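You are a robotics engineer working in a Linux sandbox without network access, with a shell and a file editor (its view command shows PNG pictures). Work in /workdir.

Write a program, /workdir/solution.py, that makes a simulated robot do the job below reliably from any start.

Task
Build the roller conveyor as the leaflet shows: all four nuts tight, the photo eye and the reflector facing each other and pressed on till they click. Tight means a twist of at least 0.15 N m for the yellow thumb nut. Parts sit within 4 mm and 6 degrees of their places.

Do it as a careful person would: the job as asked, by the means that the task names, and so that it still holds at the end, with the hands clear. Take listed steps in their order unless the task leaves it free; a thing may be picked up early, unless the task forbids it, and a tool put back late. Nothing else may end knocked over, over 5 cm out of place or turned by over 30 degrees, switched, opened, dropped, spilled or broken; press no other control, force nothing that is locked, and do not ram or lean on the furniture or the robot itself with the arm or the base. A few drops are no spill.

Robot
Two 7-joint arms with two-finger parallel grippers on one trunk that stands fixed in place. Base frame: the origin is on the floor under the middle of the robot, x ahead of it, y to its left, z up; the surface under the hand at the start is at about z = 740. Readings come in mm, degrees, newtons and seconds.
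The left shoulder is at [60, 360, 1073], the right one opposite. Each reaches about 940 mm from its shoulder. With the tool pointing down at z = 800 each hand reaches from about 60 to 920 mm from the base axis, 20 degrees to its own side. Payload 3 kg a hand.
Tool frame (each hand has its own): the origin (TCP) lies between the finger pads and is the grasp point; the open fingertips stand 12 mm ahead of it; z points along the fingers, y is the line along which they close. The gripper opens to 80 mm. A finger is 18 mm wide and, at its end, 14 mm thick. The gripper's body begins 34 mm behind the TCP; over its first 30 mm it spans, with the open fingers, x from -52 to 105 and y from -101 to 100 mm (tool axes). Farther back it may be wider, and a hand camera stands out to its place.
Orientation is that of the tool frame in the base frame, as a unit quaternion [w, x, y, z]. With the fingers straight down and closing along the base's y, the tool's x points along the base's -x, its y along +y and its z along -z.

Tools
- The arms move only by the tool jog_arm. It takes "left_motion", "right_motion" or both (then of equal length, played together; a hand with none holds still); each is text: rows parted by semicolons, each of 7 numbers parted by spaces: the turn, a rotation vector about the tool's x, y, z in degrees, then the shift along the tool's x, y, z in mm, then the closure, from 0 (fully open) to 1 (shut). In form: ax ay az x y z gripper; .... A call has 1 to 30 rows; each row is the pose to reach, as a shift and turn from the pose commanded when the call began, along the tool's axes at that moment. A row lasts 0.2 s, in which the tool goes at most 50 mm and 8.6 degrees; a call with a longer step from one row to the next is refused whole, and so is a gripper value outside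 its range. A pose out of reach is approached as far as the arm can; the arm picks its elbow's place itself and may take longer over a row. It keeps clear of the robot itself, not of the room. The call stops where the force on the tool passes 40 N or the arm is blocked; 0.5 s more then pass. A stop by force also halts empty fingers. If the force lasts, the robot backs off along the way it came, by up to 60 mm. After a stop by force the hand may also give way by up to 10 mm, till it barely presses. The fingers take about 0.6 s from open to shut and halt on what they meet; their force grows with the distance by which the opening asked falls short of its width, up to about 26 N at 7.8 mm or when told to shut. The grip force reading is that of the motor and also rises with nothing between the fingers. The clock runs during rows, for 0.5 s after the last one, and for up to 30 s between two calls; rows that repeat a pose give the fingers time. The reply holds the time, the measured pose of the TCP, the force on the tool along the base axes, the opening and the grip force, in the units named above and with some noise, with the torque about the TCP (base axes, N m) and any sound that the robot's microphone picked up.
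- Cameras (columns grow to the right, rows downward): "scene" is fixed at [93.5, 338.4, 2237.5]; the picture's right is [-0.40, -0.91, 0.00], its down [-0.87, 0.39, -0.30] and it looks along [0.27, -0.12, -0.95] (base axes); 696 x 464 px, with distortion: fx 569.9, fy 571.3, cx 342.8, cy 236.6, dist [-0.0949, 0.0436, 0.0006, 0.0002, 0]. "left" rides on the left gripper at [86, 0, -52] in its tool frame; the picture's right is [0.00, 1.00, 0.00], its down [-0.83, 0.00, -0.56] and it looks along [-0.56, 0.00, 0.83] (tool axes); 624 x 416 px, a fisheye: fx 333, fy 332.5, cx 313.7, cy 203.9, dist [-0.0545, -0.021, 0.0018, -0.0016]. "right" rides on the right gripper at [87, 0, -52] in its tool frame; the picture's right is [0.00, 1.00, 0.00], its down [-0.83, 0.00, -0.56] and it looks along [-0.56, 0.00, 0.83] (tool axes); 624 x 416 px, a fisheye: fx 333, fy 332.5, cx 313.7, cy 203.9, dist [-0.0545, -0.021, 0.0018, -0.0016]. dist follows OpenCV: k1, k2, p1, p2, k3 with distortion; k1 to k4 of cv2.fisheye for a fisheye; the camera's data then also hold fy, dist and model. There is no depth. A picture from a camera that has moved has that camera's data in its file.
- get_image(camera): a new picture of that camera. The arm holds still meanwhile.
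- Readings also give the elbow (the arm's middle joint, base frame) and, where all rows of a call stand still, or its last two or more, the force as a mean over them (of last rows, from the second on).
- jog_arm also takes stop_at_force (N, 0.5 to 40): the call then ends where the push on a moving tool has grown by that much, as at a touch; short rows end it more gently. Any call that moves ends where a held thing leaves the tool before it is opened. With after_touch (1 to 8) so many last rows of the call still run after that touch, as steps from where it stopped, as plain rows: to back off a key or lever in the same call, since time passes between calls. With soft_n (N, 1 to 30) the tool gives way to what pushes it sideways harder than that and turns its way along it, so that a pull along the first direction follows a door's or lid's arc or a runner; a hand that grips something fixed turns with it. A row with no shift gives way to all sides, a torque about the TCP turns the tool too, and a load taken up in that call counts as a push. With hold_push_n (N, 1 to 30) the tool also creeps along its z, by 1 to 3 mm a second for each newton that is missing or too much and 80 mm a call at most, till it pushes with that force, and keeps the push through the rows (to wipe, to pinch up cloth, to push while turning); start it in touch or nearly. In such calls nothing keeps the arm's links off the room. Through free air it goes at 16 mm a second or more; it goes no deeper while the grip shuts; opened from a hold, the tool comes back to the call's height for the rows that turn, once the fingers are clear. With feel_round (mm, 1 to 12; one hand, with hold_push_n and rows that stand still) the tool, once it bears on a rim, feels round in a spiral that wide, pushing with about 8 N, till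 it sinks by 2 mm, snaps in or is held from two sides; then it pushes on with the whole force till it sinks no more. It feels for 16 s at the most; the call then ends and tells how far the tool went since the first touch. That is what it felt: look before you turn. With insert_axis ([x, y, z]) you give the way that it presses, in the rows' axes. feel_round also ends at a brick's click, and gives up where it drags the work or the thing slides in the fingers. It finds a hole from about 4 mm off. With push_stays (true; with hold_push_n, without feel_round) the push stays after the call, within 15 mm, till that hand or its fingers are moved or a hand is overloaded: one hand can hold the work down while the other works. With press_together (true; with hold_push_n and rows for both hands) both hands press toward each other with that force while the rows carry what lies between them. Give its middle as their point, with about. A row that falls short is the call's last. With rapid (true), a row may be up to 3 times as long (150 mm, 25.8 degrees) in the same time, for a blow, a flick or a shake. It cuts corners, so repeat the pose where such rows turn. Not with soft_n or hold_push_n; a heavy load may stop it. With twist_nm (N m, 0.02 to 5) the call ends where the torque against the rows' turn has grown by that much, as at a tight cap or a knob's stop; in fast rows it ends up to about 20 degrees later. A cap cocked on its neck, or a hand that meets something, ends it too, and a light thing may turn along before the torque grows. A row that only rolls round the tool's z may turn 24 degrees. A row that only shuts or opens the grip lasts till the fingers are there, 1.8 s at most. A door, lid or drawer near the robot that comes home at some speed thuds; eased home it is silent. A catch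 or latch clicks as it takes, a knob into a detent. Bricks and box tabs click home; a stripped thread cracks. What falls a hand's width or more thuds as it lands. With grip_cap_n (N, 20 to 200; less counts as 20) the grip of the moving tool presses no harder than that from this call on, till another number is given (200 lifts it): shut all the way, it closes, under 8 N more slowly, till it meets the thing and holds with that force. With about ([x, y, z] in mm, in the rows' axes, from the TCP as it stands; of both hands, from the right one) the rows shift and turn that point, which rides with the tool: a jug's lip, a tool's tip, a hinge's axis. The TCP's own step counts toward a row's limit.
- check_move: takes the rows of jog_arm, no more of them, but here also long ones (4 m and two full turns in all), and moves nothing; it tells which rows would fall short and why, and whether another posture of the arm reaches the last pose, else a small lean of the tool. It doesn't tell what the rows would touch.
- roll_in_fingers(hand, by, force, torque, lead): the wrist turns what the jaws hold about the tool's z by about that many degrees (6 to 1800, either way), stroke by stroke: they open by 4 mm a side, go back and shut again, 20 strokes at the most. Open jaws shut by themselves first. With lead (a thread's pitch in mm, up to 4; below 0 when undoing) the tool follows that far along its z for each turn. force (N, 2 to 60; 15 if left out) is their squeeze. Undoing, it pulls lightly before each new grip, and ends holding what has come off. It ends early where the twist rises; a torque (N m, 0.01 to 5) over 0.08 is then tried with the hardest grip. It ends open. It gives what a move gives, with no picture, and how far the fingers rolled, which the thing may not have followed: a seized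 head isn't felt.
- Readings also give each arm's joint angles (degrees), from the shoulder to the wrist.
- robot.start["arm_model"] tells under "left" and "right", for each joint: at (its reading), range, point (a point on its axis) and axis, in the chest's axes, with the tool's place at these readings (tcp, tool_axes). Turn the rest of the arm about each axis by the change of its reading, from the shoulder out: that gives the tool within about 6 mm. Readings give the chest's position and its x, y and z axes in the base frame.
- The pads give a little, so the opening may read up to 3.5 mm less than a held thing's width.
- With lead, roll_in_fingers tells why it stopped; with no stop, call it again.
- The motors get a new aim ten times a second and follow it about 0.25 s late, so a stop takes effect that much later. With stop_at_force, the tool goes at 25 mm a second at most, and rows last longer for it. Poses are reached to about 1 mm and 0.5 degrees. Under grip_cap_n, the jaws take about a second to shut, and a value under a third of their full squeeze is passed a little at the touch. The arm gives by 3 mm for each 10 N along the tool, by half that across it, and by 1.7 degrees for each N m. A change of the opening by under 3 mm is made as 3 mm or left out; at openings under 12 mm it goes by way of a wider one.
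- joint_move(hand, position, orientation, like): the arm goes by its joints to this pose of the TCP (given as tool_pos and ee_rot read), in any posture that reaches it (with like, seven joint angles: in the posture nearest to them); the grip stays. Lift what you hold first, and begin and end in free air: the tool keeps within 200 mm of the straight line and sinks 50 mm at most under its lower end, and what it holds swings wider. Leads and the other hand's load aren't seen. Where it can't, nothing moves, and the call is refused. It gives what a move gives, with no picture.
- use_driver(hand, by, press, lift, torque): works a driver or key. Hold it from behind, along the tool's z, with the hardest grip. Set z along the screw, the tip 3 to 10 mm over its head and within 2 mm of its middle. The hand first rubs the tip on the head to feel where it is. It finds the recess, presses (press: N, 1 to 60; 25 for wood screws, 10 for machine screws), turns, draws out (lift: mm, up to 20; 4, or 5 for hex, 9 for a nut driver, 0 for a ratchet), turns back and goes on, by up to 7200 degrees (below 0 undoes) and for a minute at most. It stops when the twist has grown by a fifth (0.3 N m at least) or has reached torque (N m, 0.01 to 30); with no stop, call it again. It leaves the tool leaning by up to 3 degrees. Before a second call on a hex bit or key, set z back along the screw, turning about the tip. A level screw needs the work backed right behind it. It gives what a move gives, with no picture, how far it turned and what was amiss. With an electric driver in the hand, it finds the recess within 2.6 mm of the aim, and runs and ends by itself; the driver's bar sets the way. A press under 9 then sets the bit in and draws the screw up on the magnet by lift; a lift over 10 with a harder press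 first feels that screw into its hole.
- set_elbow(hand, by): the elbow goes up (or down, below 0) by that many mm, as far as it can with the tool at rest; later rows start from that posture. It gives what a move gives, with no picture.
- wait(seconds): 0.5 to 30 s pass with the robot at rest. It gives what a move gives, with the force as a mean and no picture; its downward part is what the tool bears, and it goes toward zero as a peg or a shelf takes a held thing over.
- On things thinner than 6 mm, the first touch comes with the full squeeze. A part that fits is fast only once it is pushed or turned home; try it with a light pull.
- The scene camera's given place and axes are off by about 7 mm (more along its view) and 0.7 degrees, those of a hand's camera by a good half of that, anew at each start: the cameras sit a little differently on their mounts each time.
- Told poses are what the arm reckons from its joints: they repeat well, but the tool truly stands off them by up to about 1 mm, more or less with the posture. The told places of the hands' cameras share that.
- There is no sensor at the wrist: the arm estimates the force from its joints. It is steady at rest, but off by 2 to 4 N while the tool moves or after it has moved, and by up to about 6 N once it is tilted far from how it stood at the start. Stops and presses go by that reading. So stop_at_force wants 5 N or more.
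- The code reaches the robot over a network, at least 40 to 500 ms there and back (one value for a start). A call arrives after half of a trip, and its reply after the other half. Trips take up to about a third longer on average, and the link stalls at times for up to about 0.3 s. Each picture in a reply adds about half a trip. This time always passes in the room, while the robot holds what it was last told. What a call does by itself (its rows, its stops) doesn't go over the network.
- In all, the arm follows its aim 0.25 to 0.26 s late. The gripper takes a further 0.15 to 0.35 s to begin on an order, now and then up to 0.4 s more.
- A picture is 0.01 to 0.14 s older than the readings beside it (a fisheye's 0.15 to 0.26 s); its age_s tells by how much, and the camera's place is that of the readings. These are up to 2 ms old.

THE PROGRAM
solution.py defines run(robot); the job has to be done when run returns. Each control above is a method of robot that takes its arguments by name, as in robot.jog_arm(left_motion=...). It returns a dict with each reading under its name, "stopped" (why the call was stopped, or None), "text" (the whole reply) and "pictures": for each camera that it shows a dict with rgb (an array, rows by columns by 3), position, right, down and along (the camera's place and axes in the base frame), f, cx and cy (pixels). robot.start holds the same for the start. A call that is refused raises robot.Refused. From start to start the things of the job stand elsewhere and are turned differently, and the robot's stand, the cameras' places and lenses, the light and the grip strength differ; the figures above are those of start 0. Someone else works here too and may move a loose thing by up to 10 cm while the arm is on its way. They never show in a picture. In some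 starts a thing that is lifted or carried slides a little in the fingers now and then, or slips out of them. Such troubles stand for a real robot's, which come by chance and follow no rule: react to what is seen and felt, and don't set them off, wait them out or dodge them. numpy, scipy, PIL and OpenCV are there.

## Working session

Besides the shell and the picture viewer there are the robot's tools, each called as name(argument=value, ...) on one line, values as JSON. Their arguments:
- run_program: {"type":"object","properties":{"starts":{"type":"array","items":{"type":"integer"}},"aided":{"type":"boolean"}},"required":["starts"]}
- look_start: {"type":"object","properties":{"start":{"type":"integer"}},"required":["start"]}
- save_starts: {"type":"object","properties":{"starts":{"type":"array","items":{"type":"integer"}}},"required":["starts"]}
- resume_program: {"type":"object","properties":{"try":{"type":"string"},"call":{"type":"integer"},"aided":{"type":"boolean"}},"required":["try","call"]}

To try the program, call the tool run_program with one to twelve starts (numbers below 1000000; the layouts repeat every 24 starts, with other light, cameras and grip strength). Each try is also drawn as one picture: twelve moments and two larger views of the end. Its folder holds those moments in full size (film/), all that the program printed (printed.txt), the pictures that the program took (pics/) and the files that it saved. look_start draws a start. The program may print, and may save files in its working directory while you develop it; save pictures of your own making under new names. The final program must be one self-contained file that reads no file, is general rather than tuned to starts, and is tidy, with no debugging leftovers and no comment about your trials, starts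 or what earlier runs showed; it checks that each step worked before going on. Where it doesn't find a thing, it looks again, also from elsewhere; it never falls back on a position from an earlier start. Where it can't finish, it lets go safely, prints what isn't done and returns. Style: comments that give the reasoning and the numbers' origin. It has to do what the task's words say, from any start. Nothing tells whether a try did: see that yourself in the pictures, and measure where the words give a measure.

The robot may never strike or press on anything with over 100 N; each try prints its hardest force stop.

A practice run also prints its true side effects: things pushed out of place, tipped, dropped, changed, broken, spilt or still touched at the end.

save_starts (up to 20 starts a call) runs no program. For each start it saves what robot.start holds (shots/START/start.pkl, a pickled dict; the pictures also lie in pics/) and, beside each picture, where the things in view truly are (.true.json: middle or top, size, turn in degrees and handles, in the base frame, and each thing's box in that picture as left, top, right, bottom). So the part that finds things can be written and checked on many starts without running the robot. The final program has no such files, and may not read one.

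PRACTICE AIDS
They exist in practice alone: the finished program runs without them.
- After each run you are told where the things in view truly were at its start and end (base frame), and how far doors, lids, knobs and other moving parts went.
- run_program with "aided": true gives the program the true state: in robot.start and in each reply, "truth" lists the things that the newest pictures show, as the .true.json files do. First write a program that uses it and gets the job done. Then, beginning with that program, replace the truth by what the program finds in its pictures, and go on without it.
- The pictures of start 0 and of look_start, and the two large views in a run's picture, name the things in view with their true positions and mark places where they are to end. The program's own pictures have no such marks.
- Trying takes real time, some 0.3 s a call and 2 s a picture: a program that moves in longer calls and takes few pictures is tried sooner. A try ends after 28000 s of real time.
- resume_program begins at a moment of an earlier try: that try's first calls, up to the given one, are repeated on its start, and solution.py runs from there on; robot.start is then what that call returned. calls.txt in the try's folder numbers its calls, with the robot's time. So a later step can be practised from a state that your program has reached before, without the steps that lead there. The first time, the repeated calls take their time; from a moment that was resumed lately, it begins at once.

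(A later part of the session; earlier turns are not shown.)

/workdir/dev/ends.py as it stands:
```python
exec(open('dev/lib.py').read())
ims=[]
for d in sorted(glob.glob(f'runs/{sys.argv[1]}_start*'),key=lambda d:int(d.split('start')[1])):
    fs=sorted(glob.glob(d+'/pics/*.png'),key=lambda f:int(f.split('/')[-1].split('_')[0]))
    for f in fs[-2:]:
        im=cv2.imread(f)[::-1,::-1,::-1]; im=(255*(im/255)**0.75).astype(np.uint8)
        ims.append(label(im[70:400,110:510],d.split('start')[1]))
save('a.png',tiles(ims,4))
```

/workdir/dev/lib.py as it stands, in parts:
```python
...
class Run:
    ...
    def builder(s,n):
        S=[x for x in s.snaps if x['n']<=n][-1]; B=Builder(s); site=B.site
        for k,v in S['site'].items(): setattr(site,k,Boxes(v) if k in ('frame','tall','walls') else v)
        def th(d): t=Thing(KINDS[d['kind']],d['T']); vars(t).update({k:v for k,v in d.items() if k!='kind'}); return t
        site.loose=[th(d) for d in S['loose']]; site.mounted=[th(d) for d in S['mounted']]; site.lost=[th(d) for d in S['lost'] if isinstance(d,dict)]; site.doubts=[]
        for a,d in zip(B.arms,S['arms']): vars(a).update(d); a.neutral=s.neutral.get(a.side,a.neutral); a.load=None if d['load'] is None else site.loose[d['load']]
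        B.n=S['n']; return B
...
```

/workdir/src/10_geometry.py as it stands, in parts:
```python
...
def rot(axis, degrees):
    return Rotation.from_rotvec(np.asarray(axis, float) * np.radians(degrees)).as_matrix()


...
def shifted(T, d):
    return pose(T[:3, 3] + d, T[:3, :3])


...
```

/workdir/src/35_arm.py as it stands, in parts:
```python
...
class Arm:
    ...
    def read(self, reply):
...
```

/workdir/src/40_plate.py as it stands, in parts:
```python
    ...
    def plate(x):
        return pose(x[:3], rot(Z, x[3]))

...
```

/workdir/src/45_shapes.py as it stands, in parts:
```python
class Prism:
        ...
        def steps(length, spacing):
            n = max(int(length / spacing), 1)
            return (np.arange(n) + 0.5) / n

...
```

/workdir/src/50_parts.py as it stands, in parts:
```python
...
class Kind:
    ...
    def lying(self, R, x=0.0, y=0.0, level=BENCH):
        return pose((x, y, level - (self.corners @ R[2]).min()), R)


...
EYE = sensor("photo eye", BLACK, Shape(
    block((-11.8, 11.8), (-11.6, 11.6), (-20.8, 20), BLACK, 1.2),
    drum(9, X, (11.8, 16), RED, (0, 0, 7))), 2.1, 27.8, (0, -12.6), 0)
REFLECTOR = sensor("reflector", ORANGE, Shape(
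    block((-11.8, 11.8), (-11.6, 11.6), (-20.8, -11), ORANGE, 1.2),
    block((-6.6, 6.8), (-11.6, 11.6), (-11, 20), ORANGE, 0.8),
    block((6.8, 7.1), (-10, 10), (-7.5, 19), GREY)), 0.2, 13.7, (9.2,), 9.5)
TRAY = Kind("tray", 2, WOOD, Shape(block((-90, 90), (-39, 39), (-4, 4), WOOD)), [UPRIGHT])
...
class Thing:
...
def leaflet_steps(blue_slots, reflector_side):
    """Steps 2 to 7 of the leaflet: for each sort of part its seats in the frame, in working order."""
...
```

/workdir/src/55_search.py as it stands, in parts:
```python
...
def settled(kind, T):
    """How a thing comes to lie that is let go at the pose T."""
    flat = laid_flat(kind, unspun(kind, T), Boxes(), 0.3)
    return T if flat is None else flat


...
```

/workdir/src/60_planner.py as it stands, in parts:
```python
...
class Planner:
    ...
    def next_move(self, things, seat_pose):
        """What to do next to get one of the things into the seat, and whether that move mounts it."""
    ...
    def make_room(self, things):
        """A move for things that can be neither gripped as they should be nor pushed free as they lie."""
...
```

run_program(starts=[131,132,142,143,144,145,146,147,148,149])

```text
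start 131: the program ran to its end; ended at 2404 s after 1108 calls; force stops 0; side effects: none; picture: runs/048_start131/film.png
truly, at the start (base frame, mm): grey roller middle [712.0, 518.0, 751.0], turned 93.0 degrees; grey roller middle [777.0, -441.0, 751.0], turned -22.0 degrees; grey roller middle [702.0, 358.0, 759.0], turned -94.0 degrees; grey roller middle [518.0, 429.0, 751.0], turned -89.0 degrees; grey roller middle [555.0, -20.0, 751.0], turned 1.0 degrees; blue roller middle [705.0, 402.0, 759.0], turned -94.0 degrees; grey roller middle [695.0, -325.0, 759.0], turned -90.0 degrees; blue roller middle [497.0, -204.0, 751.0], turned -9.0 degrees; white guide rail middle [494.0, 46.0, 748.0], turned -93.0 degrees; white guide rail middle [592.0, 249.0, 748.0], turned -178.0 degrees; red end stop middle [428.0, -75.0, 764.0], turned 173.0 degrees; yellow thumb nut middle [436.0, 68.0, 748.0], turned 146.0 degrees; yellow thumb nut middle [434.0, 121.0, 748.0], turned 103.0 degrees; yellow thumb nut middle [412.0, 230.0, 748.0], turned 30.0 degrees; yellow thumb nut middle [530.0, 317.0, 748.0], turned 0.0 degrees; black photo eye middle [634.0, -419.0, 752.0], turned 125.0 degrees
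truly, at the end (base frame, mm): grey roller middle [666.0, 52.0, 802.0], turned 90.0 degrees; grey roller middle [664.0, 167.0, 802.0], turned 90.0 degrees; grey roller middle [665.0, 90.0, 802.0], turned -90.0 degrees; grey roller middle [666.0, -24.0, 802.0], turned -90.0 degrees; grey roller middle [665.0, 204.0, 802.0], turned 90.0 degrees; blue roller middle [666.0, -62.0, 802.0], turned -90.0 degrees; grey roller middle [666.0, 128.0, 802.0], turned -90.0 degrees; blue roller middle [665.0, 16.0, 802.0], turned -90.0 degrees; white guide rail middle [717.0, 72.0, 818.0], turned -90.0 degrees; white guide rail middle [613.0, 71.0, 818.0], turned -90.0 degrees; red end stop middle [665.0, -95.0, 811.0], turned 90.0 degrees; yellow thumb nut middle [717.0, 186.0, 834.0], turned 75.0 degrees; yellow thumb nut middle [717.0, -42.0, 834.0], turned 9.0 degrees; yellow thumb nut middle [613.0, 186.0, 834.0], turned -31.0 degrees; yellow thumb nut middle [613.0, -42.0, 834.0], turned -77.0 degrees; black photo eye middle [582.0, 15.0, 837.0], turned -90.0 degrees
Trying again: the left arm was stopped: stopped (left hand): the held thing left the tool; the commanded pose is now the measured one
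Trying again: the right arm was stopped: stopped in row 3 (right hand): the held thing left the tool; the commanded pose is now the measured one
Trying again: the right arm was stopped: stopped in row 3 (right hand): the held thing left the tool; the commanded pose is now the measured one
The conveyor is built.

start 132: the program ran to its end; ended at 3255 s after 1483 calls; force stops 0; side effects: none; picture: runs/048_start132/film.png
truly, at the start (base frame, mm): grey roller middle [447.0, 442.0, 751.0], turned 175.0 degrees; grey roller middle [468.0, -468.0, 751.0], turned 112.0 degrees; grey roller middle [394.0, 248.0, 751.0], turned -46.0 degrees; grey roller middle [442.0, 14.0, 751.0], turned 0.0 degrees; grey roller middle [753.0, -320.0, 756.0], turned 78.0 degrees; blue roller middle [673.0, 436.0, 751.0], turned 18.0 degrees; grey roller middle [747.0, -490.0, 751.0], turned 84.0 degrees; blue roller middle [705.0, -378.0, 759.0], turned 86.0 degrees; white guide rail middle [378.0, -43.0, 748.0], turned -86.0 degrees; white guide rail middle [424.0, -31.0, 748.0], turned -89.0 degrees; red end stop middle [430.0, -347.0, 764.0], turned 29.0 degrees; yellow thumb nut middle [374.0, 142.0, 748.0], turned -175.0 degrees; yellow thumb nut middle [313.0, 195.0, 748.0], turned -75.0 degrees; yellow thumb nut middle [321.0, -60.0, 748.0], turned 168.0 degrees; yellow thumb nut middle [336.0, 353.0, 748.0], turned -146.0 degrees; black photo eye middle [427.0, -246.0, 752.0], turned -136.0 degrees
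truly, at the end (base frame, mm): grey roller middle [566.0, -9.0, 802.0], turned -90.0 degrees; grey roller middle [566.0, 66.0, 802.0], turned 90.0 degrees; grey roller middle [566.0, 28.0, 802.0], turned -90.0 degrees; grey roller middle [566.0, 105.0, 802.0], turned 90.0 degrees; grey roller middle [565.0, -123.0, 802.0], turned 90.0 degrees; blue roller middle [566.0, -84.0, 802.0], turned 90.0 degrees; grey roller middle [566.0, -48.0, 802.0], turned 90.0 degrees; blue roller middle [565.0, -162.0, 802.0], turned 90.0 degrees; white guide rail middle [617.0, -28.0, 818.0], turned -90.0 degrees; white guide rail middle [513.0, -28.0, 818.0], turned -90.0 degrees; red end stop middle [565.0, -196.0, 811.0], turned -90.0 degrees; yellow thumb nut middle [617.0, 86.0, 834.0], turned 107.0 degrees; yellow thumb nut middle [513.0, 86.0, 834.0], turned -140.0 degrees; yellow thumb nut middle [617.0, -142.0, 834.0], turned 125.0 degrees; yellow thumb nut middle [513.0, -142.0, 834.0], turned 87.0 degrees; black photo eye middle [427.0, -246.0, 752.0], turned -136.0 degrees
Trying again: the left arm was stopped: stopped in row 3 (left hand): the held thing left the tool; the commanded pose is now the measured one
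Trying again: there is no room to push the reflector
Trying again: the left arm was stopped: stopped (left hand): the held thing left the tool; the commanded pose is now the measured one
Trying again: the reflector does not slide freely
Not finished: the reflector could not be mounted. Not mounted: 1 x reflector, 1 x photo eye

start 142: the program ran to its end; ended at 2292 s after 941 calls; force stops 0; side effects: none; picture: runs/048_start142/film.png
truly, at the start (base frame, mm): grey roller middle [512.0, 377.0, 751.0], turned 171.0 degrees; grey roller middle [694.0, -458.0, 751.0], turned 72.0 degrees; grey roller middle [500.0, 66.0, 751.0], turned -177.0 degrees; grey roller middle [669.0, 233.0, 759.0], turned -102.0 degrees; grey roller middle [603.0, -289.0, 751.0], turned 24.0 degrees; blue roller middle [787.0, 450.0, 751.0], turned -76.0 degrees; grey roller middle [739.0, -365.0, 759.0], turned -85.0 degrees; blue roller middle [817.0, -289.0, 751.0], turned 80.0 degrees; white guide rail middle [423.0, -17.0, 748.0], turned -92.0 degrees; white guide rail middle [462.0, 111.0, 748.0], turned -91.0 degrees; red end stop middle [487.0, -248.0, 764.0], turned 117.0 degrees; yellow thumb nut middle [528.0, 256.0, 748.0], turned -30.0 degrees; yellow thumb nut middle [401.0, 272.0, 748.0], turned 137.0 degrees; yellow thumb nut middle [506.0, -80.0, 748.0], turned -178.0 degrees; yellow thumb nut middle [393.0, 164.0, 748.0], turned 57.0 degrees; black photo eye middle [369.0, -126.0, 752.0], turned 79.0 degrees
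truly, at the end (base frame, mm): grey roller middle [616.0, 2.0, 802.0], turned -90.0 degrees; grey roller middle [616.0, 117.0, 802.0], turned -90.0 degrees; grey roller middle [615.0, 155.0, 802.0], turned -90.0 degrees; grey roller middle [615.0, 78.0, 802.0], turned 90.0 degrees; grey roller middle [615.0, -74.0, 802.0], turned -90.0 degrees; blue roller middle [616.0, -34.0, 802.0], turned -90.0 degrees; grey roller middle [616.0, 41.0, 802.0], turned -90.0 degrees; blue roller middle [616.0, -112.0, 802.0], turned 90.0 degrees; white guide rail middle [667.0, 23.0, 818.0], turned -90.0 degrees; white guide rail middle [563.0, 22.0, 818.0], turned 90.0 degrees; red end stop middle [615.0, -146.0, 811.0], turned 90.0 degrees; yellow thumb nut middle [667.0, -92.0, 834.0], turned -89.0 degrees; yellow thumb nut middle [563.0, 136.0, 834.0], turned 84.0 degrees; yellow thumb nut middle [563.0, -92.0, 834.0], turned -130.0 degrees; yellow thumb nut middle [667.0, 136.0, 834.0], turned 9.0 degrees; black photo eye middle [532.0, -35.0, 837.0], turned -90.0 degrees
Trying again: the grey roller does not lie as it did
Trying again: the left arm was stopped: stopped in row 4 (left hand): the held thing left the tool; the commanded pose is now the measured one
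Trying again: the right arm was stopped: stopped (right hand): the held thing left the tool; the commanded pose is now the measured one
Trying again: the left arm was stopped: stopped in row 3 (left hand): the held thing left the tool; the commanded pose is now the measured one
The conveyor is built.

start 143: the program ran to its end; ended at 1812 s after 829 calls; force stops 0; side effects: none; picture: runs/048_start143/film.png
truly, at the start (base frame, mm): grey roller middle [641.0, 365.0, 759.0], turned -122.0 degrees; grey roller middle [624.0, -237.0, 759.0], turned -67.0 degrees; grey roller middle [594.0, 343.0, 759.0], turned -124.0 degrees; grey roller middle [569.0, 306.0, 759.0], turned -124.0 degrees; grey roller middle [474.0, -167.0, 751.0], turned 132.0 degrees; blue roller middle [704.0, 519.0, 751.0], turned -97.0 degrees; grey roller middle [513.0, -430.0, 751.0], turned 160.0 degrees; blue roller middle [669.0, -414.0, 751.0], turned -43.0 degrees; white guide rail middle [386.0, 172.0, 748.0], turned -90.0 degrees; white guide rail middle [436.0, 44.0, 748.0], turned -97.0 degrees; red end stop middle [356.0, -174.0, 764.0], turned -155.0 degrees; yellow thumb nut middle [377.0, -33.0, 748.0], turned -72.0 degrees; yellow thumb nut middle [431.0, 287.0, 748.0], turned -95.0 degrees; yellow thumb nut middle [334.0, 298.0, 748.0], turned -67.0 degrees; yellow thumb nut middle [450.0, 440.0, 748.0], turned 42.0 degrees; black photo eye middle [393.0, -291.0, 752.0], turned -41.0 degrees
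truly, at the end (base frame, mm): grey roller middle [566.0, 128.0, 802.0], turned -90.0 degrees; grey roller middle [566.0, 91.0, 802.0], turned -90.0 degrees; grey roller middle [565.0, 166.0, 802.0], turned -90.0 degrees; grey roller middle [566.0, 205.0, 802.0], turned -90.0 degrees; grey roller middle [566.0, 52.0, 802.0], turned 90.0 degrees; blue roller middle [566.0, -62.0, 802.0], turned -90.0 degrees; grey roller middle [566.0, -23.0, 802.0], turned 90.0 degrees; blue roller middle [565.0, 16.0, 802.0], turned -90.0 degrees; white guide rail middle [617.0, 73.0, 818.0], turned -90.0 degrees; white guide rail middle [513.0, 73.0, 818.0], turned -90.0 degrees; red end stop middle [565.0, -96.0, 811.0], turned -90.0 degrees; yellow thumb nut middle [617.0, 186.0, 834.0], turned -115.0 degrees; yellow thumb nut middle [513.0, 186.0, 834.0], turned -153.0 degrees; yellow thumb nut middle [513.0, -42.0, 834.0], turned -131.0 degrees; yellow thumb nut middle [617.0, -42.0, 834.0], turned -79.0 degrees; black photo eye middle [482.0, 15.0, 837.0], turned -90.0 degrees
Trying again: the fingers closed to 0.0 mm and not on the thumb nut
The conveyor is built.

start 144: the program ran to its end; ended at 1669 s after 752 calls; force stops 0; side effects: none; picture: runs/048_start144/film.png
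truly, at the start (base frame, mm): grey roller middle [755.0, 474.0, 751.0], turned 166.0 degrees; grey roller middle [534.0, -408.0, 751.0], turned 159.0 degrees; grey roller middle [626.0, 326.0, 759.0], turned -90.0 degrees; grey roller middle [541.0, 483.0, 751.0], turned -25.0 degrees; grey roller middle [597.0, -150.0, 759.0], turned -88.0 degrees; blue roller middle [595.0, 391.0, 759.0], turned -90.0 degrees; grey roller middle [480.0, -199.0, 751.0], turned -143.0 degrees; blue roller middle [761.0, -308.0, 751.0], turned 16.0 degrees; white guide rail middle [319.0, 144.0, 748.0], turned -91.0 degrees; white guide rail middle [437.0, 62.0, 748.0], turned -92.0 degrees; red end stop middle [397.0, -172.0, 764.0], turned -176.0 degrees; yellow thumb nut middle [471.0, 257.0, 748.0], turned 10.0 degrees; yellow thumb nut middle [394.0, 300.0, 748.0], turned -38.0 degrees; yellow thumb nut middle [431.0, 448.0, 748.0], turned 47.0 degrees; yellow thumb nut middle [373.0, 177.0, 748.0], turned -38.0 degrees; black photo eye middle [329.0, -81.0, 752.0], turned 20.0 degrees
truly, at the end (base frame, mm): grey roller middle [565.0, 90.0, 802.0], turned -90.0 degrees; grey roller middle [566.0, 52.0, 802.0], turned 90.0 degrees; grey roller middle [565.0, 128.0, 802.0], turned -90.0 degrees; grey roller middle [566.0, 167.0, 802.0], turned -90.0 degrees; grey roller middle [564.0, 204.0, 802.0], turned 90.0 degrees; blue roller middle [566.0, -62.0, 802.0], turned -90.0 degrees; grey roller middle [565.0, -23.0, 802.0], turned 90.0 degrees; blue roller middle [566.0, 16.0, 802.0], turned -90.0 degrees; white guide rail middle [617.0, 72.0, 818.0], turned -90.0 degrees; white guide rail middle [513.0, 72.0, 818.0], turned -90.0 degrees; red end stop middle [566.0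, -96.0, 811.0], turned -90.0 degrees; yellow thumb nut middle [617.0, -42.0, 834.0], turned -46.0 degrees; yellow thumb nut middle [513.0, -42.0, 834.0], turned -96.0 degrees; yellow thumb nut middle [513.0, 186.0, 834.0], turned -92.0 degrees; yellow thumb nut middle [617.0, 186.0, 834.0], turned -117.0 degrees; black photo eye middle [482.0, 15.0, 837.0], turned -90.0 degrees
Trying again: the grey roller does not lie as it did
The conveyor is built.

start 145: the program ran to its end; ended at 1926 s after 768 calls; force stops 0; side effects: none; picture: runs/048_start145/film.png
truly, at the start (base frame, mm): grey roller middle [806.0, 358.0, 751.0], turned 135.0 degrees; grey roller middle [473.0, -405.0, 751.0], turned 69.0 degrees; grey roller middle [488.0, 472.0, 751.0], turned -53.0 degrees; grey roller middle [727.0, 109.0, 751.0], turned 177.0 degrees; grey roller middle [398.0, -279.0, 751.0], turned 28.0 degrees; blue roller middle [405.0, 262.0, 751.0], turned -95.0 degrees; grey roller middle [712.0, -461.0, 751.0], turned 121.0 degrees; blue roller middle [607.0, -187.0, 751.0], turned -88.0 degrees; white guide rail middle [417.0, -19.0, 748.0], turned -100.0 degrees; white guide rail middle [489.0, 11.0, 748.0], turned -94.0 degrees; red end stop middle [735.0, -97.0, 764.0], turned -5.0 degrees; yellow thumb nut middle [515.0, 210.0, 748.0], turned -13.0 degrees; yellow thumb nut middle [381.0, 188.0, 748.0], turned -90.0 degrees; yellow thumb nut middle [459.0, 196.0, 748.0], turned 176.0 degrees; yellow thumb nut middle [557.0, 378.0, 748.0], turned 50.0 degrees; black photo eye middle [497.0, -228.0, 752.0], turned -117.0 degrees
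truly, at the end (base frame, mm): grey roller middle [616.0, 40.0, 802.0], turned 90.0 degrees; grey roller middle [616.0, 78.0, 802.0], turned 90.0 degrees; grey roller middle [615.0, -74.0, 802.0], turned -90.0 degrees; grey roller middle [616.0, 155.0, 802.0], turned -90.0 degrees; grey roller middle [616.0, 116.0, 802.0], turned -90.0 degrees; blue roller middle [615.0, -34.0, 802.0], turned -90.0 degrees; grey roller middle [616.0, 2.0, 802.0], turned 90.0 degrees; blue roller middle [615.0, -112.0, 802.0], turned -90.0 degrees; white guide rail middle [667.0, 21.0, 818.0], turned -90.0 degrees; white guide rail middle [563.0, 21.0, 818.0], turned -90.0 degrees; red end stop middle [614.0, -146.0, 811.0], turned 90.0 degrees; yellow thumb nut middle [667.0, -92.0, 834.0], turned -50.0 degrees; yellow thumb nut middle [563.0, 136.0, 834.0], turned -134.0 degrees; yellow thumb nut middle [667.0, 136.0, 834.0], turned 103.0 degrees; yellow thumb nut middle [563.0, -92.0, 834.0], turned -63.0 degrees; black photo eye middle [532.0, -35.0, 837.0], turned -90.0 degrees
The conveyor is built.

start 146: the program ran to its end; ended at 1902 s after 768 calls; force stops 0; side effects: none; picture: runs/048_start146/film.png
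truly, at the start (base frame, mm): grey roller middle [873.0, 378.0, 751.0], turned -110.0 degrees; grey roller middle [782.0, -296.0, 751.0], turned -53.0 degrees; grey roller middle [508.0, 363.0, 751.0], turned -141.0 degrees; grey roller middle [513.0, 257.0, 751.0], turned -112.0 degrees; grey roller middle [689.0, -186.0, 751.0], turned -90.0 degrees; blue roller middle [429.0, 333.0, 751.0], turned -1.0 degrees; grey roller middle [874.0, -338.0, 751.0], turned 161.0 degrees; blue roller middle [516.0, -270.0, 751.0], turned -31.0 degrees; white guide rail middle [485.0, -6.0, 748.0], turned -87.0 degrees; white guide rail middle [550.0, -26.0, 748.0], turned -95.0 degrees; red end stop middle [488.0, -378.0, 764.0], turned -87.0 degrees; yellow thumb nut middle [440.0, 177.0, 748.0], turned -175.0 degrees; yellow thumb nut middle [592.0, 337.0, 748.0], turned -124.0 degrees; yellow thumb nut middle [791.0, 269.0, 748.0], turned 154.0 degrees; yellow thumb nut middle [602.0, 243.0, 748.0], turned -170.0 degrees; black photo eye middle [610.0, -400.0, 752.0], turned -77.0 degrees
truly, at the end (base frame, mm): grey roller middle [666.0, 116.0, 802.0], turned -90.0 degrees; grey roller middle [665.0, -74.0, 802.0], turned -90.0 degrees; grey roller middle [666.0, 2.0, 802.0], turned -90.0 degrees; grey roller middle [666.0, 40.0, 802.0], turned -90.0 degrees; grey roller middle [665.0, 155.0, 802.0], turned 90.0 degrees; blue roller middle [665.0, -111.0, 802.0], turned 90.0 degrees; grey roller middle [666.0, 79.0, 802.0], turned 90.0 degrees; blue roller middle [666.0, -34.0, 802.0], turned -90.0 degrees; white guide rail middle [717.0, 21.0, 818.0], turned -90.0 degrees; white guide rail middle [613.0, 22.0, 818.0], turned -90.0 degrees; red end stop middle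 [665.0, -146.0, 811.0], turned -90.0 degrees; yellow thumb nut middle [717.0, -92.0, 834.0], turned 130.0 degrees; yellow thumb nut middle [613.0, 136.0, 834.0], turned 175.0 degrees; yellow thumb nut middle [613.0, -92.0, 834.0], turned 28.0 degrees; yellow thumb nut middle [717.0, 136.0, 834.0], turned 134.0 degrees; black photo eye middle [582.0, -35.0, 837.0], turned -90.0 degrees
The conveyor is built.

start 147: the program ran to its end; ended at 1792 s after 837 calls; force stops 0; side effects: none; picture: runs/048_start147/film.png
truly, at the start (base frame, mm): grey roller middle [529.0, 278.0, 759.0], turned -85.0 degrees; grey roller middle [642.0, -395.0, 751.0], turned -49.0 degrees; grey roller middle [586.0, 199.0, 751.0], turned 84.0 degrees; grey roller middle [688.0, 304.0, 751.0], turned 0.0 degrees; grey roller middle [457.0, -237.0, 751.0], turned -175.0 degrees; blue roller middle [542.0, 346.0, 759.0], turned -84.0 degrees; grey roller middle [477.0, -446.0, 751.0], turned -175.0 degrees; blue roller middle [332.0, -440.0, 751.0], turned 86.0 degrees; white guide rail middle [307.0, 31.0, 748.0], turned 99.0 degrees; white guide rail middle [397.0, -6.0, 748.0], turned -90.0 degrees; red end stop middle [390.0, -264.0, 764.0], turned -71.0 degrees; yellow thumb nut middle [501.0, 455.0, 748.0], turned 101.0 degrees; yellow thumb nut middle [380.0, 338.0, 748.0], turned -109.0 degrees; yellow thumb nut middle [325.0, 328.0, 748.0], turned 157.0 degrees; yellow thumb nut middle [424.0, 269.0, 748.0], turned -69.0 degrees; black photo eye middle [589.0, -191.0, 752.0], turned 2.0 degrees
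truly, at the end (base frame, mm): grey roller middle [515.0, 78.0, 802.0], turned -90.0 degrees; grey roller middle [516.0, 2.0, 802.0], turned -90.0 degrees; grey roller middle [515.0, 155.0, 802.0], turned 90.0 degrees; grey roller middle [516.0, -73.0, 802.0], turned 90.0 degrees; grey roller middle [514.0, 116.0, 802.0], turned -90.0 degrees; blue roller middle [516.0, -35.0, 802.0], turned -90.0 degrees; grey roller middle [515.0, 40.0, 802.0], turned 90.0 degrees; blue roller middle [515.0, -112.0, 802.0], turned 90.0 degrees; white guide rail middle [567.0, 22.0, 818.0], turned 90.0 degrees; white guide rail middle [462.0, 22.0, 818.0], turned -90.0 degrees; red end stop middle [516.0, -146.0, 811.0], turned -90.0 degrees; yellow thumb nut middle [567.0, 136.0, 834.0], turned -30.0 degrees; yellow thumb nut middle [463.0, 136.0, 834.0], turned 173.0 degrees; yellow thumb nut middle [463.0, -92.0, 834.0], turned 114.0 degrees; yellow thumb nut middle [567.0, -92.0, 834.0], turned 172.0 degrees; black photo eye middle [432.0, -35.0, 837.0], turned -89.0 degrees
The conveyor is built.

start 148: the program ran to its end; ended at 1817 s after 852 calls; force stops 0; side effects: none; picture: runs/048_start148/film.png
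truly, at the start (base frame, mm): grey roller middle [647.0, 460.0, 751.0], turned -72.0 degrees; grey roller middle [423.0, -354.0, 751.0], turned 54.0 degrees; grey roller middle [570.0, 295.0, 759.0], turned -89.0 degrees; grey roller middle [570.0, 251.0, 759.0], turned -89.0 degrees; grey roller middle [407.0, -222.0, 751.0], turned 66.0 degrees; blue roller middle [269.0, 244.0, 751.0], turned 178.0 degrees; grey roller middle [756.0, -287.0, 751.0], turned -2.0 degrees; blue roller middle [650.0, -425.0, 751.0], turned 27.0 degrees; white guide rail middle [335.0, 58.0, 748.0], turned -90.0 degrees; white guide rail middle [375.0, 6.0, 748.0], turned -92.0 degrees; red end stop middle [298.0, -333.0, 764.0], turned -19.0 degrees; yellow thumb nut middle [419.0, 444.0, 748.0], turned -86.0 degrees; yellow thumb nut middle [292.0, 113.0, 748.0], turned -35.0 degrees; yellow thumb nut middle [385.0, 238.0, 748.0], turned -62.0 degrees; yellow thumb nut middle [470.0, 203.0, 748.0], turned 13.0 degrees; black photo eye middle [358.0, -471.0, 752.0], turned 23.0 degrees
truly, at the end (base frame, mm): grey roller middle [516.0, -74.0, 802.0], turned -90.0 degrees; grey roller middle [516.0, 40.0, 802.0], turned 90.0 degrees; grey roller middle [516.0, 78.0, 802.0], turned -90.0 degrees; grey roller middle [515.0, 155.0, 802.0], turned 90.0 degrees; grey roller middle [516.0, 116.0, 802.0], turned 90.0 degrees; blue roller middle [516.0, -34.0, 802.0], turned 90.0 degrees; grey roller middle [516.0, 3.0, 802.0], turned -90.0 degrees; blue roller middle [516.0, -112.0, 802.0], turned -90.0 degrees; white guide rail middle [567.0, 22.0, 818.0], turned -90.0 degrees; white guide rail middle [463.0, 22.0, 818.0], turned -90.0 degrees; red end stop middle [516.0, -146.0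, 811.0], turned -90.0 degrees; yellow thumb nut middle [567.0, -92.0, 834.0], turned 152.0 degrees; yellow thumb nut middle [567.0, 136.0, 834.0], turned -126.0 degrees; yellow thumb nut middle [463.0, 136.0, 834.0], turned -115.0 degrees; yellow thumb nut middle [463.0, -92.0, 834.0], turned 69.0 degrees; black photo eye middle [432.0, -35.0, 837.0], turned -90.0 degrees
Trying again: the right arm was stopped: stopped (right hand): the held thing left the tool; the commanded pose is now the measured one
The conveyor is built.

start 149: the program ran to its end; ended at 1790 s after 876 calls; force stops 1, the hardest at 40 N; side effects: none; picture: runs/048_start149/film.png
truly, at the start (base frame, mm): grey roller middle [537.0, 197.0, 751.0], turned -90.0 degrees; grey roller middle [501.0, -271.0, 759.0], turned -85.0 degrees; grey roller middle [634.0, 286.0, 751.0], turned -10.0 degrees; grey roller middle [345.0, 368.0, 751.0], turned -108.0 degrees; grey roller middle [448.0, -195.0, 751.0], turned 104.0 degrees; blue roller middle [543.0, 427.0, 751.0], turned -90.0 degrees; grey roller middle [709.0, -416.0, 751.0], turned -116.0 degrees; blue roller middle [505.0, -315.0, 759.0], turned -85.0 degrees; white guide rail middle [343.0, -190.0, 748.0], turned -86.0 degrees; white guide rail middle [282.0, 8.0, 748.0], turned 95.0 degrees; red end stop middle [375.0, -406.0, 764.0], turned -91.0 degrees; yellow thumb nut middle [390.0, 82.0, 748.0], turned 120.0 degrees; yellow thumb nut middle [447.0, 262.0, 748.0], turned -110.0 degrees; yellow thumb nut middle [395.0, 196.0, 748.0], turned -48.0 degrees; yellow thumb nut middle [324.0, 232.0, 748.0], turned -136.0 degrees; black photo eye middle [396.0, -126.0, 752.0], turned 80.0 degrees
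truly, at the end (base frame, mm): grey roller middle [515.0, 156.0, 802.0], turned -90.0 degrees; grey roller middle [516.0, 40.0, 802.0], turned -90.0 degrees; grey roller middle [516.0, 2.0, 802.0], turned 90.0 degrees; grey roller middle [515.0, 78.0, 802.0], turned -90.0 degrees; grey roller middle [516.0, 117.0, 802.0], turned 90.0 degrees; blue roller middle [515.0, -112.0, 802.0], turned 90.0 degrees; grey roller middle [516.0, -74.0, 802.0], turned -90.0 degrees; blue roller middle [515.0, -34.0, 802.0], turned -90.0 degrees; white guide rail middle [568.0, 22.0, 818.0], turned -90.0 degrees; white guide rail middle [464.0, 22.0, 818.0], turned 90.0 degrees; red end stop middle [515.0, -146.0, 811.0], turned -90.0 degrees; yellow thumb nut middle [463.0, 136.0, 834.0], turned 150.0 degrees; yellow thumb nut middle [463.0, -92.0, 834.0], turned -172.0 degrees; yellow thumb nut middle [567.0, -92.0, 834.0], turned -111.0 degrees; yellow thumb nut middle [567.0, 136.0, 834.0], turned 152.0 degrees; black photo eye middle [432.0, -35.0, 837.0], turned -90.0 degrees
Trying again: the left arm was stopped: stopped in row 3 (left hand): the held thing left the tool; the commanded pose is now the measured one
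Trying again: the guide rail does not lie as it did
Trying again: the right arm was stopped: stopped in row 2 (right hand): the held thing left the tool; the commanded pose is now the measured one
The conveyor is built.
```

```bash
cd /workdir; OMP_NUM_THREADS=1 python dev/ends.py 048; md5sum solution.py dev/final_048.py; tail -3 runs/048_start132/calls.txt
```

```text
57e93f4d4043de189cb219acda822169  solution.py
57e93f4d4043de189cb219acda822169  dev/final_048.py
1481 3250.8 s get_image
1482 3252.3 s jog_arm
1483 3254.6 s joint_move
```

View /workdir/view/a.png

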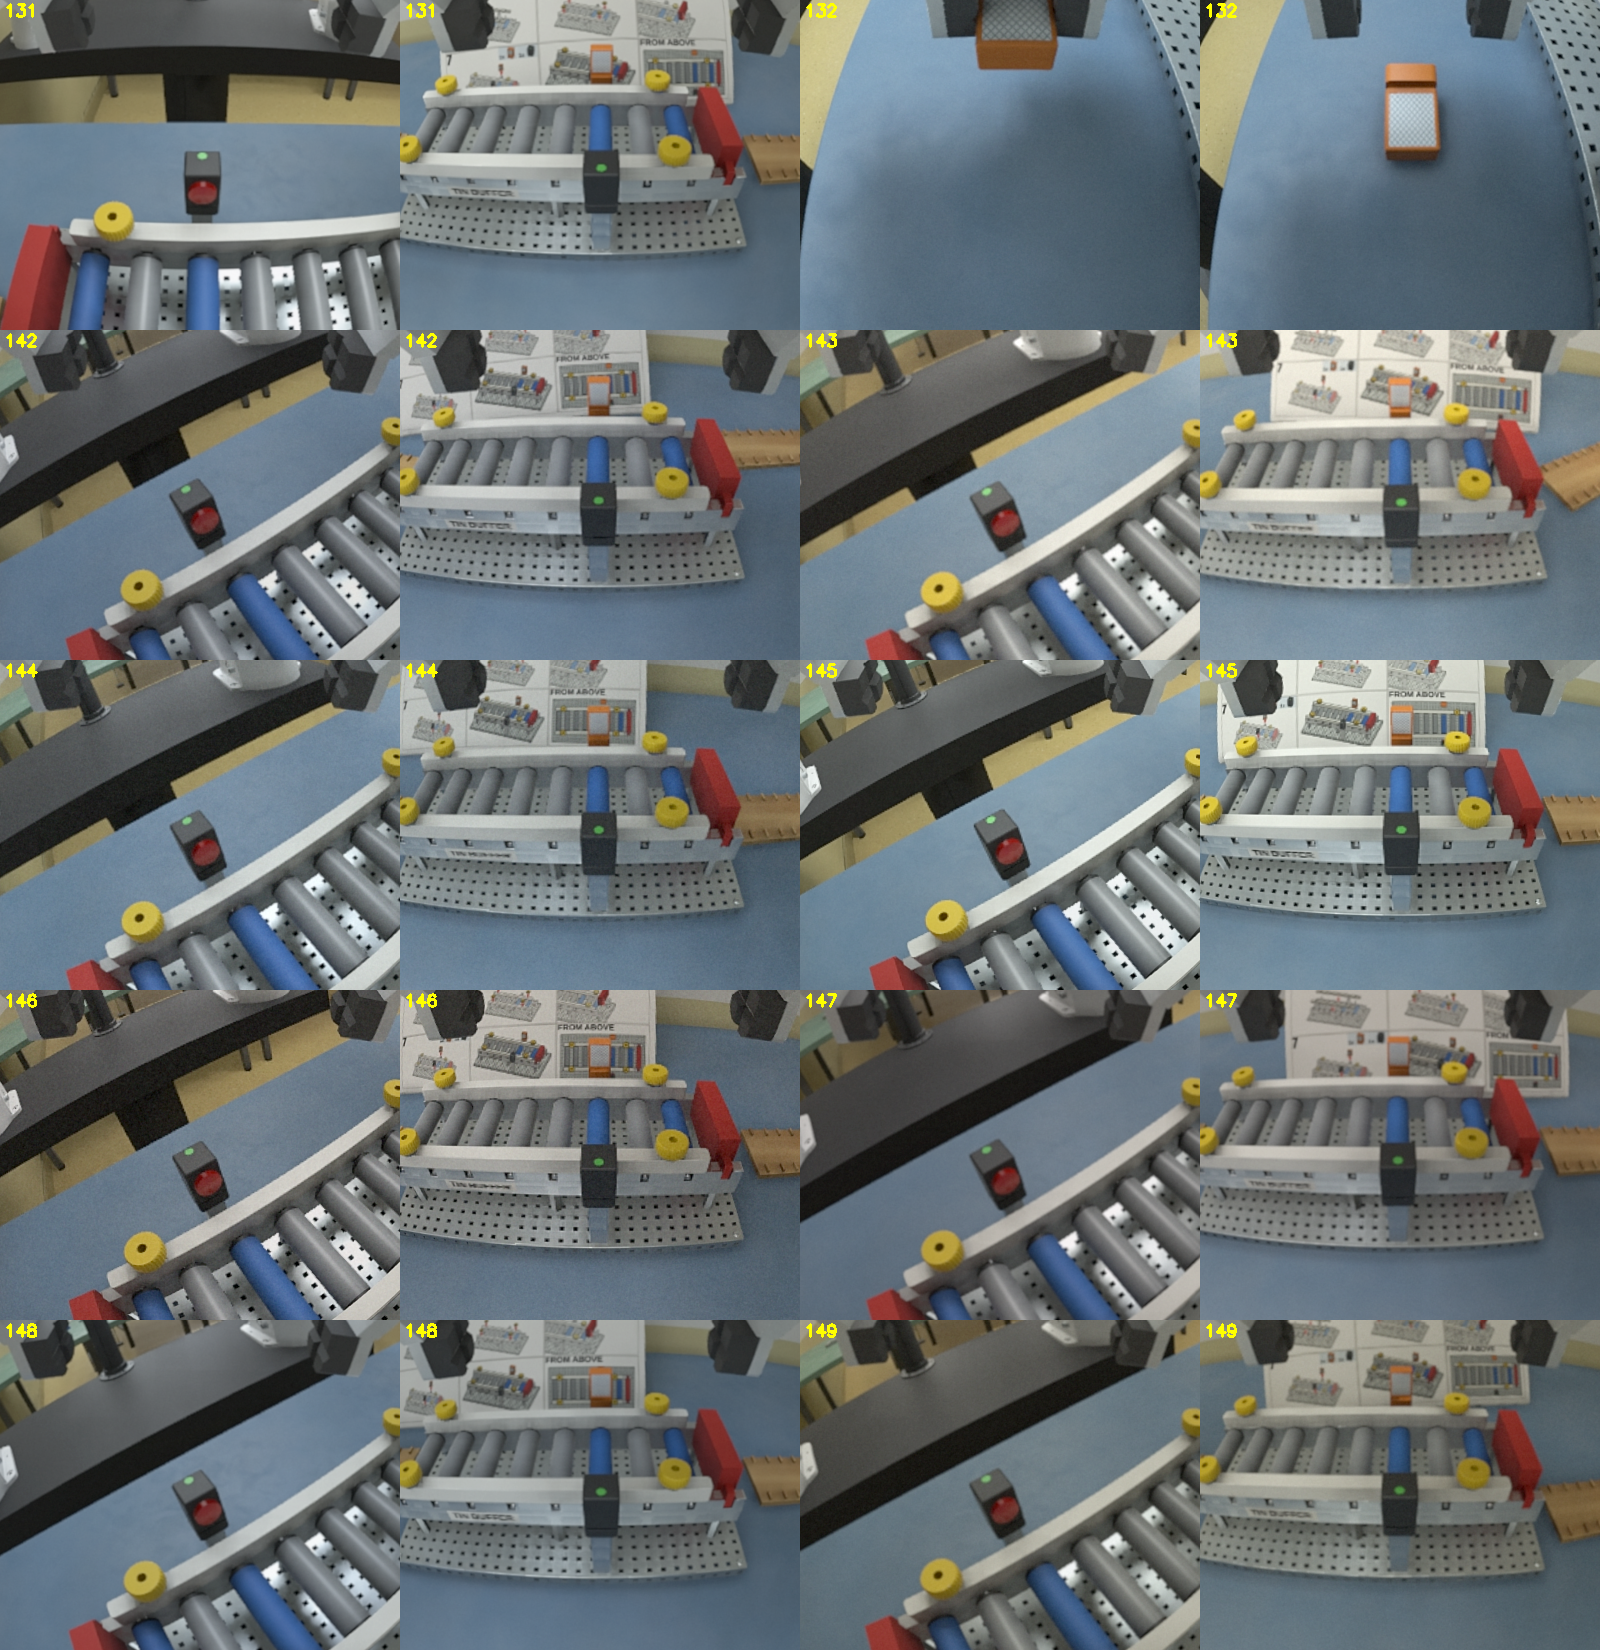

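View /workdir/runs/048_start132/film.png

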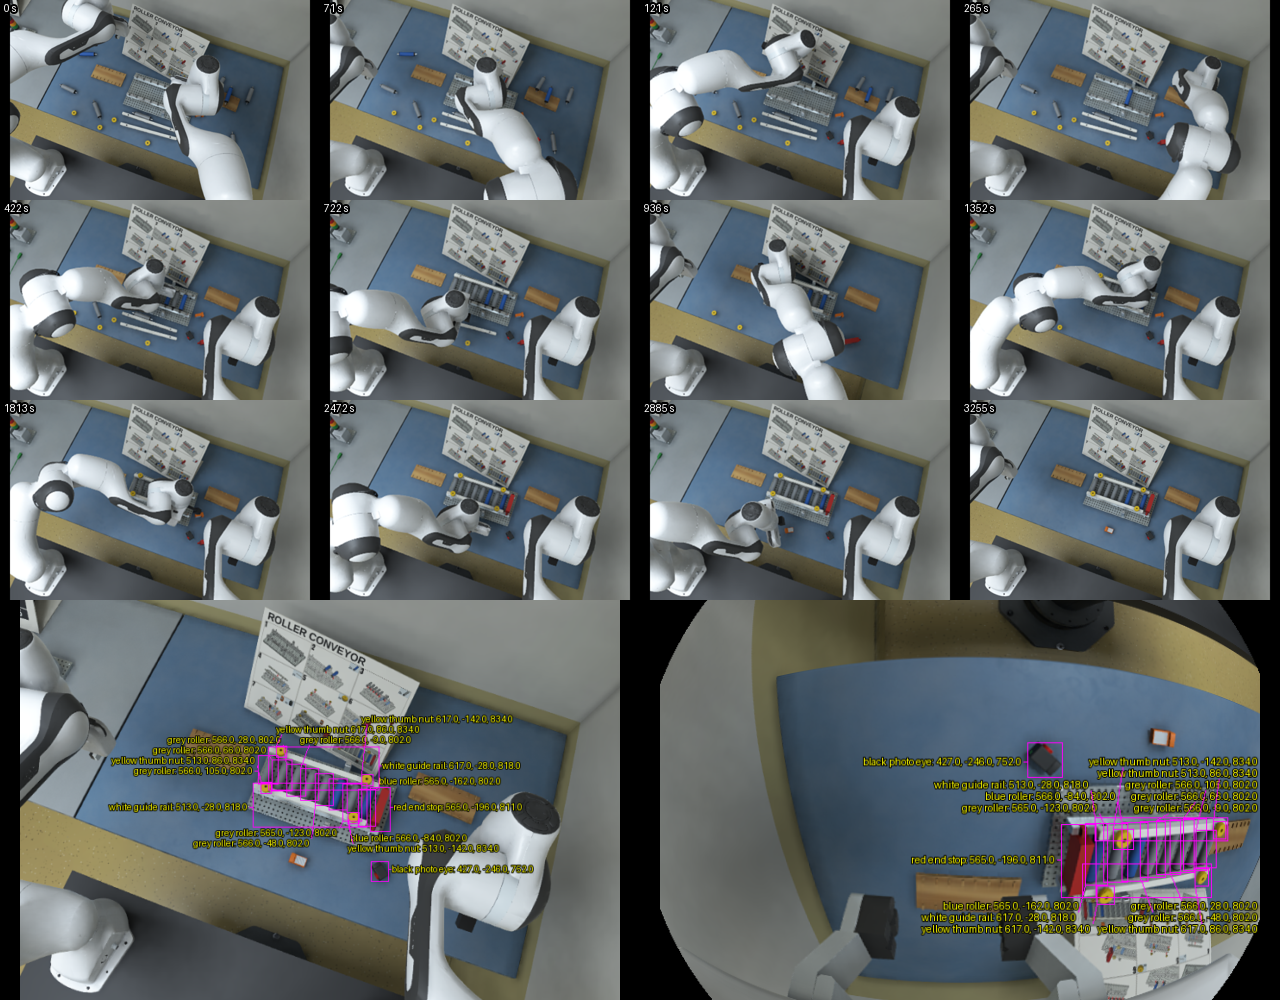

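```bash
cd /workdir; OMP_NUM_THREADS=1 python - <<'E'
import glob,cv2,numpy as np
fs=sorted(glob.glob('runs/048_start132/pics/*.png'),key=lambda f:int(f.split('/')[-1].split('_')[0]))
print(len(fs))
fs=fs[-154:]
sel=fs[::2][-77:]
tiles=[]
for f in sel:
    im=cv2.imread(f)[0:330,150:480]; im=cv2.resize(im,(150,150),interpolation=cv2.INTER_AREA)
    cv2.putText(im,f.split('/')[-1][:6],(2,145),0,0.4,(0,255,255),1); tiles.append(im)
while len(tiles)%11: tiles.append(0*tiles[0])
cv2.imwrite('view/b.png',np.vstack([np.hstack(tiles[i:i+11]) for i in range(0,len(tiles),11)]))
E
sed -n 1,30p dev/lib.py; ls runs | grep -E "start(12|36|60|84|108)$"
```

```text
260
import glob,json,pickle,time,sys,re
for f in sorted(glob.glob('/workdir/src/[0-9]*.py')): exec(compile(open(f).read(),f,'exec'))
np.set_printoptions(suppress=True,precision=2,linewidth=170)
def picture(path):
    path=path[:-4] if path.endswith('.png') else path
    d=json.load(open(path+'.json')); d['rgb']=cv2.imread(path+'.png')[...,::-1].copy(); return d
def save(name,rgb,k=1):
    if rgb.dtype!=np.uint8: rgb=np.clip(rgb,0,255).astype(np.uint8)
    if k!=1: rgb=cv2.resize(rgb,None,fx=k,fy=k,interpolation=cv2.INTER_CUBIC)
    cv2.imwrite('/workdir/view/'+name,rgb[...,::-1] if rgb.ndim==3 else rgb)
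def tiles(ims,cols):
    ims=list(ims); h=max(i.shape[0] for i in ims); w=max(i.shape[1] for i in ims)
    ims=[np.pad(i,((0,h-i.shape[0]),(0,w-i.shape[1]))+((0,0),)*(i.ndim-2)) for i in ims]
    while len(ims)%cols: ims.append(np.zeros_like(ims[0]))
    return np.vstack([np.hstack(ims[i:i+cols]) for i in range(0,len(ims),cols)])
def label(im,s):
    im=np.ascontiguousarray(im); cv2.putText(im,str(s),(4,16),0,0.55,(255,255,0),2); return im
def six(T): return np.r_[T[:3,3],turn_vector(T[:3,:3])]
def start_truth(s):
    out=[]
    for c in ('scene','left','right'):
        for t in json.load(open(f'/workdir/shots/{s}/pics/000_{c}.true.json'))['things']:
            if not any(o['name']==t['name'] and o['centre']==t['centre'] for o in out): out.append(t)
    return out
def start(s): return pickle.load(open(f'/workdir/shots/{s}/start.pkl','rb'))
def tool_of(o,side):
    w,x,y,z=o[side+'_ee_rot']; return pose(o[side+'_tool_pos'],Rotation.from_quat([x,y,z,w]).as_matrix())
def survey(s):
    f=glob.glob(f'/workdir/runs/00[89]_start{s}/survey.pkl')
    if not f: return None
009_start12
020_start36
031_start60
035_start108
038_start12
040_start84
```

View /workdir/view/b.png

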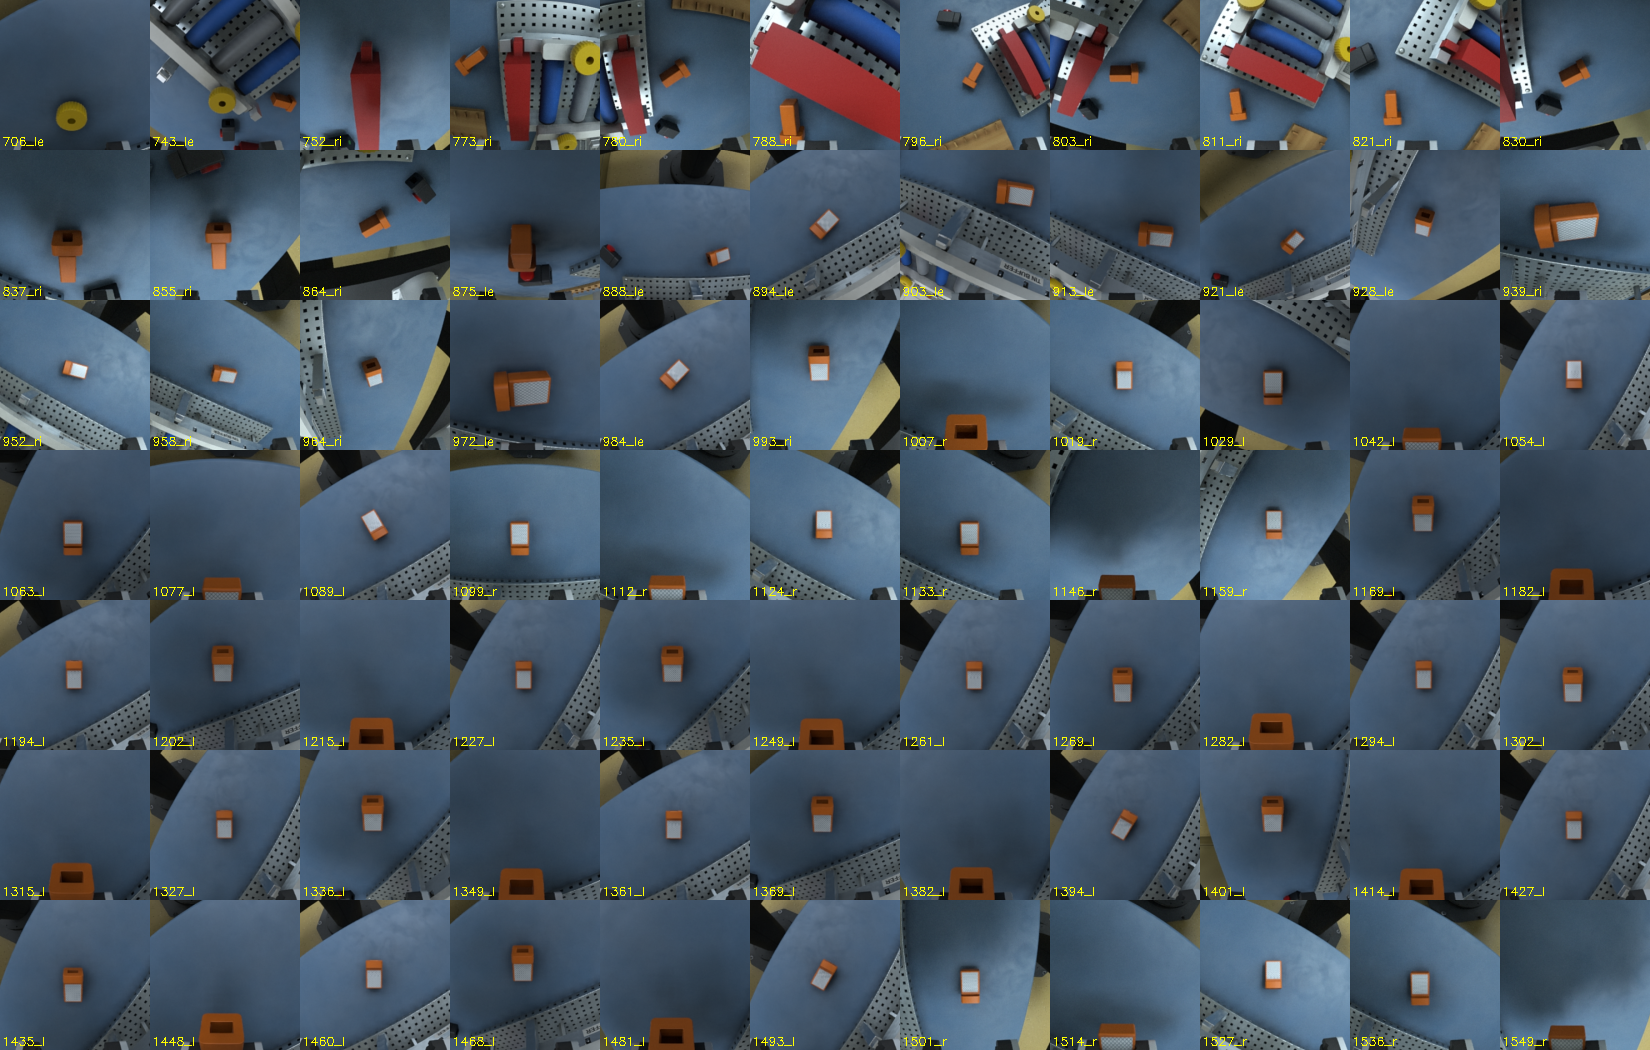

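```bash
cd /workdir; cat > dev/back.py <<'E'
exec(open('dev/lib.py').read())
R=Run(sys.argv[1]); B=R.builder(10**6); site=B.site; P=B.planner
site.steps=leaflet_steps([5,7],1)
print('plate',site.plate[:3,3],[t.kind.name for t in site.loose],len(site.mounted))
trays=[t for t in site.loose if t.kind is TRAY]
site.mounted=[Thing(k,site.plate@S) for k,seats in site.steps[:5] for S in seats]
for kind,seat in ((REFLECTOR,site.steps[5][1][0]),(EYE,site.steps[6][1][0])):
    for i,rest in enumerate(kind.rests):
        if len(sys.argv)>2 and str(i) not in sys.argv[2]: continue
        for yaw in (0,90):
            t=Thing(kind,kind.lying(rot(Z,yaw)@rest,site.plate[0,3]-170,0)); t.misses=4; site.loose=trays+[t]; out=[]
            t0=time.time()
            for k in range(6):
                m,mounts=P.next_move([t],seat); how='next'
                if not m: m,how=P.make_room([t]),'room'
                if not m: out.append('NONE'); break
                if mounts: out.append('MOUNT'); break
                if isinstance(m,Push): out.append('push'); t.T=shifted(t.T,m.stroke); continue
                t.T=settled(kind,m.target); out.append('%s up%s'%(how,np.round(t.T[2,:3],1)))
            print(kind.name,i,np.round(rest[2],1),yaw,out,'%.0fs'%(time.time()-t0),flush=True)
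E
OMP_NUM_THREADS=1 timeout 100 python dev/back.py 038_start12 23
```

```text
plate [565.47 -43.98 751.3 ] ['photo eye', 'tray', 'tray'] 16
reflector 2 [ 1.   0.  -0.2] 0 ['room up[ 1.   0.  -0.2]', 'room up[ 1.   0.  -0.2]', 'room up[ 1.   0.  -0.2]', 'room up[ 1.  -0.  -0.2]', 'room up[ 1.  -0.  -0.2]', 'room up[ 1.  -0.  -0.2]'] 28s
reflector 2 [ 1.   0.  -0.2] 90 ['room up[ 1.   0.  -0.2]', 'room up[ 1.   0.  -0.2]', 'room up[ 1.   0.  -0.2]', 'room up[ 1.   0.  -0.2]', 'room up[ 1.  -0.  -0.2]', 'room up[ 1.  -0.  -0.2]'] 27s
reflector 3 [-1.   0.  -0.2] 0 ['room up[-1.  -0.  -0.2]', 'room up[-1.  -0.  -0.2]', 'room up[-1.  -0.  -0.2]', 'room up[-1.  -0.  -0.2]', 'room up[-1.  -0.  -0.2]', 'room up[-1.  -0.  -0.2]'] 30s
```

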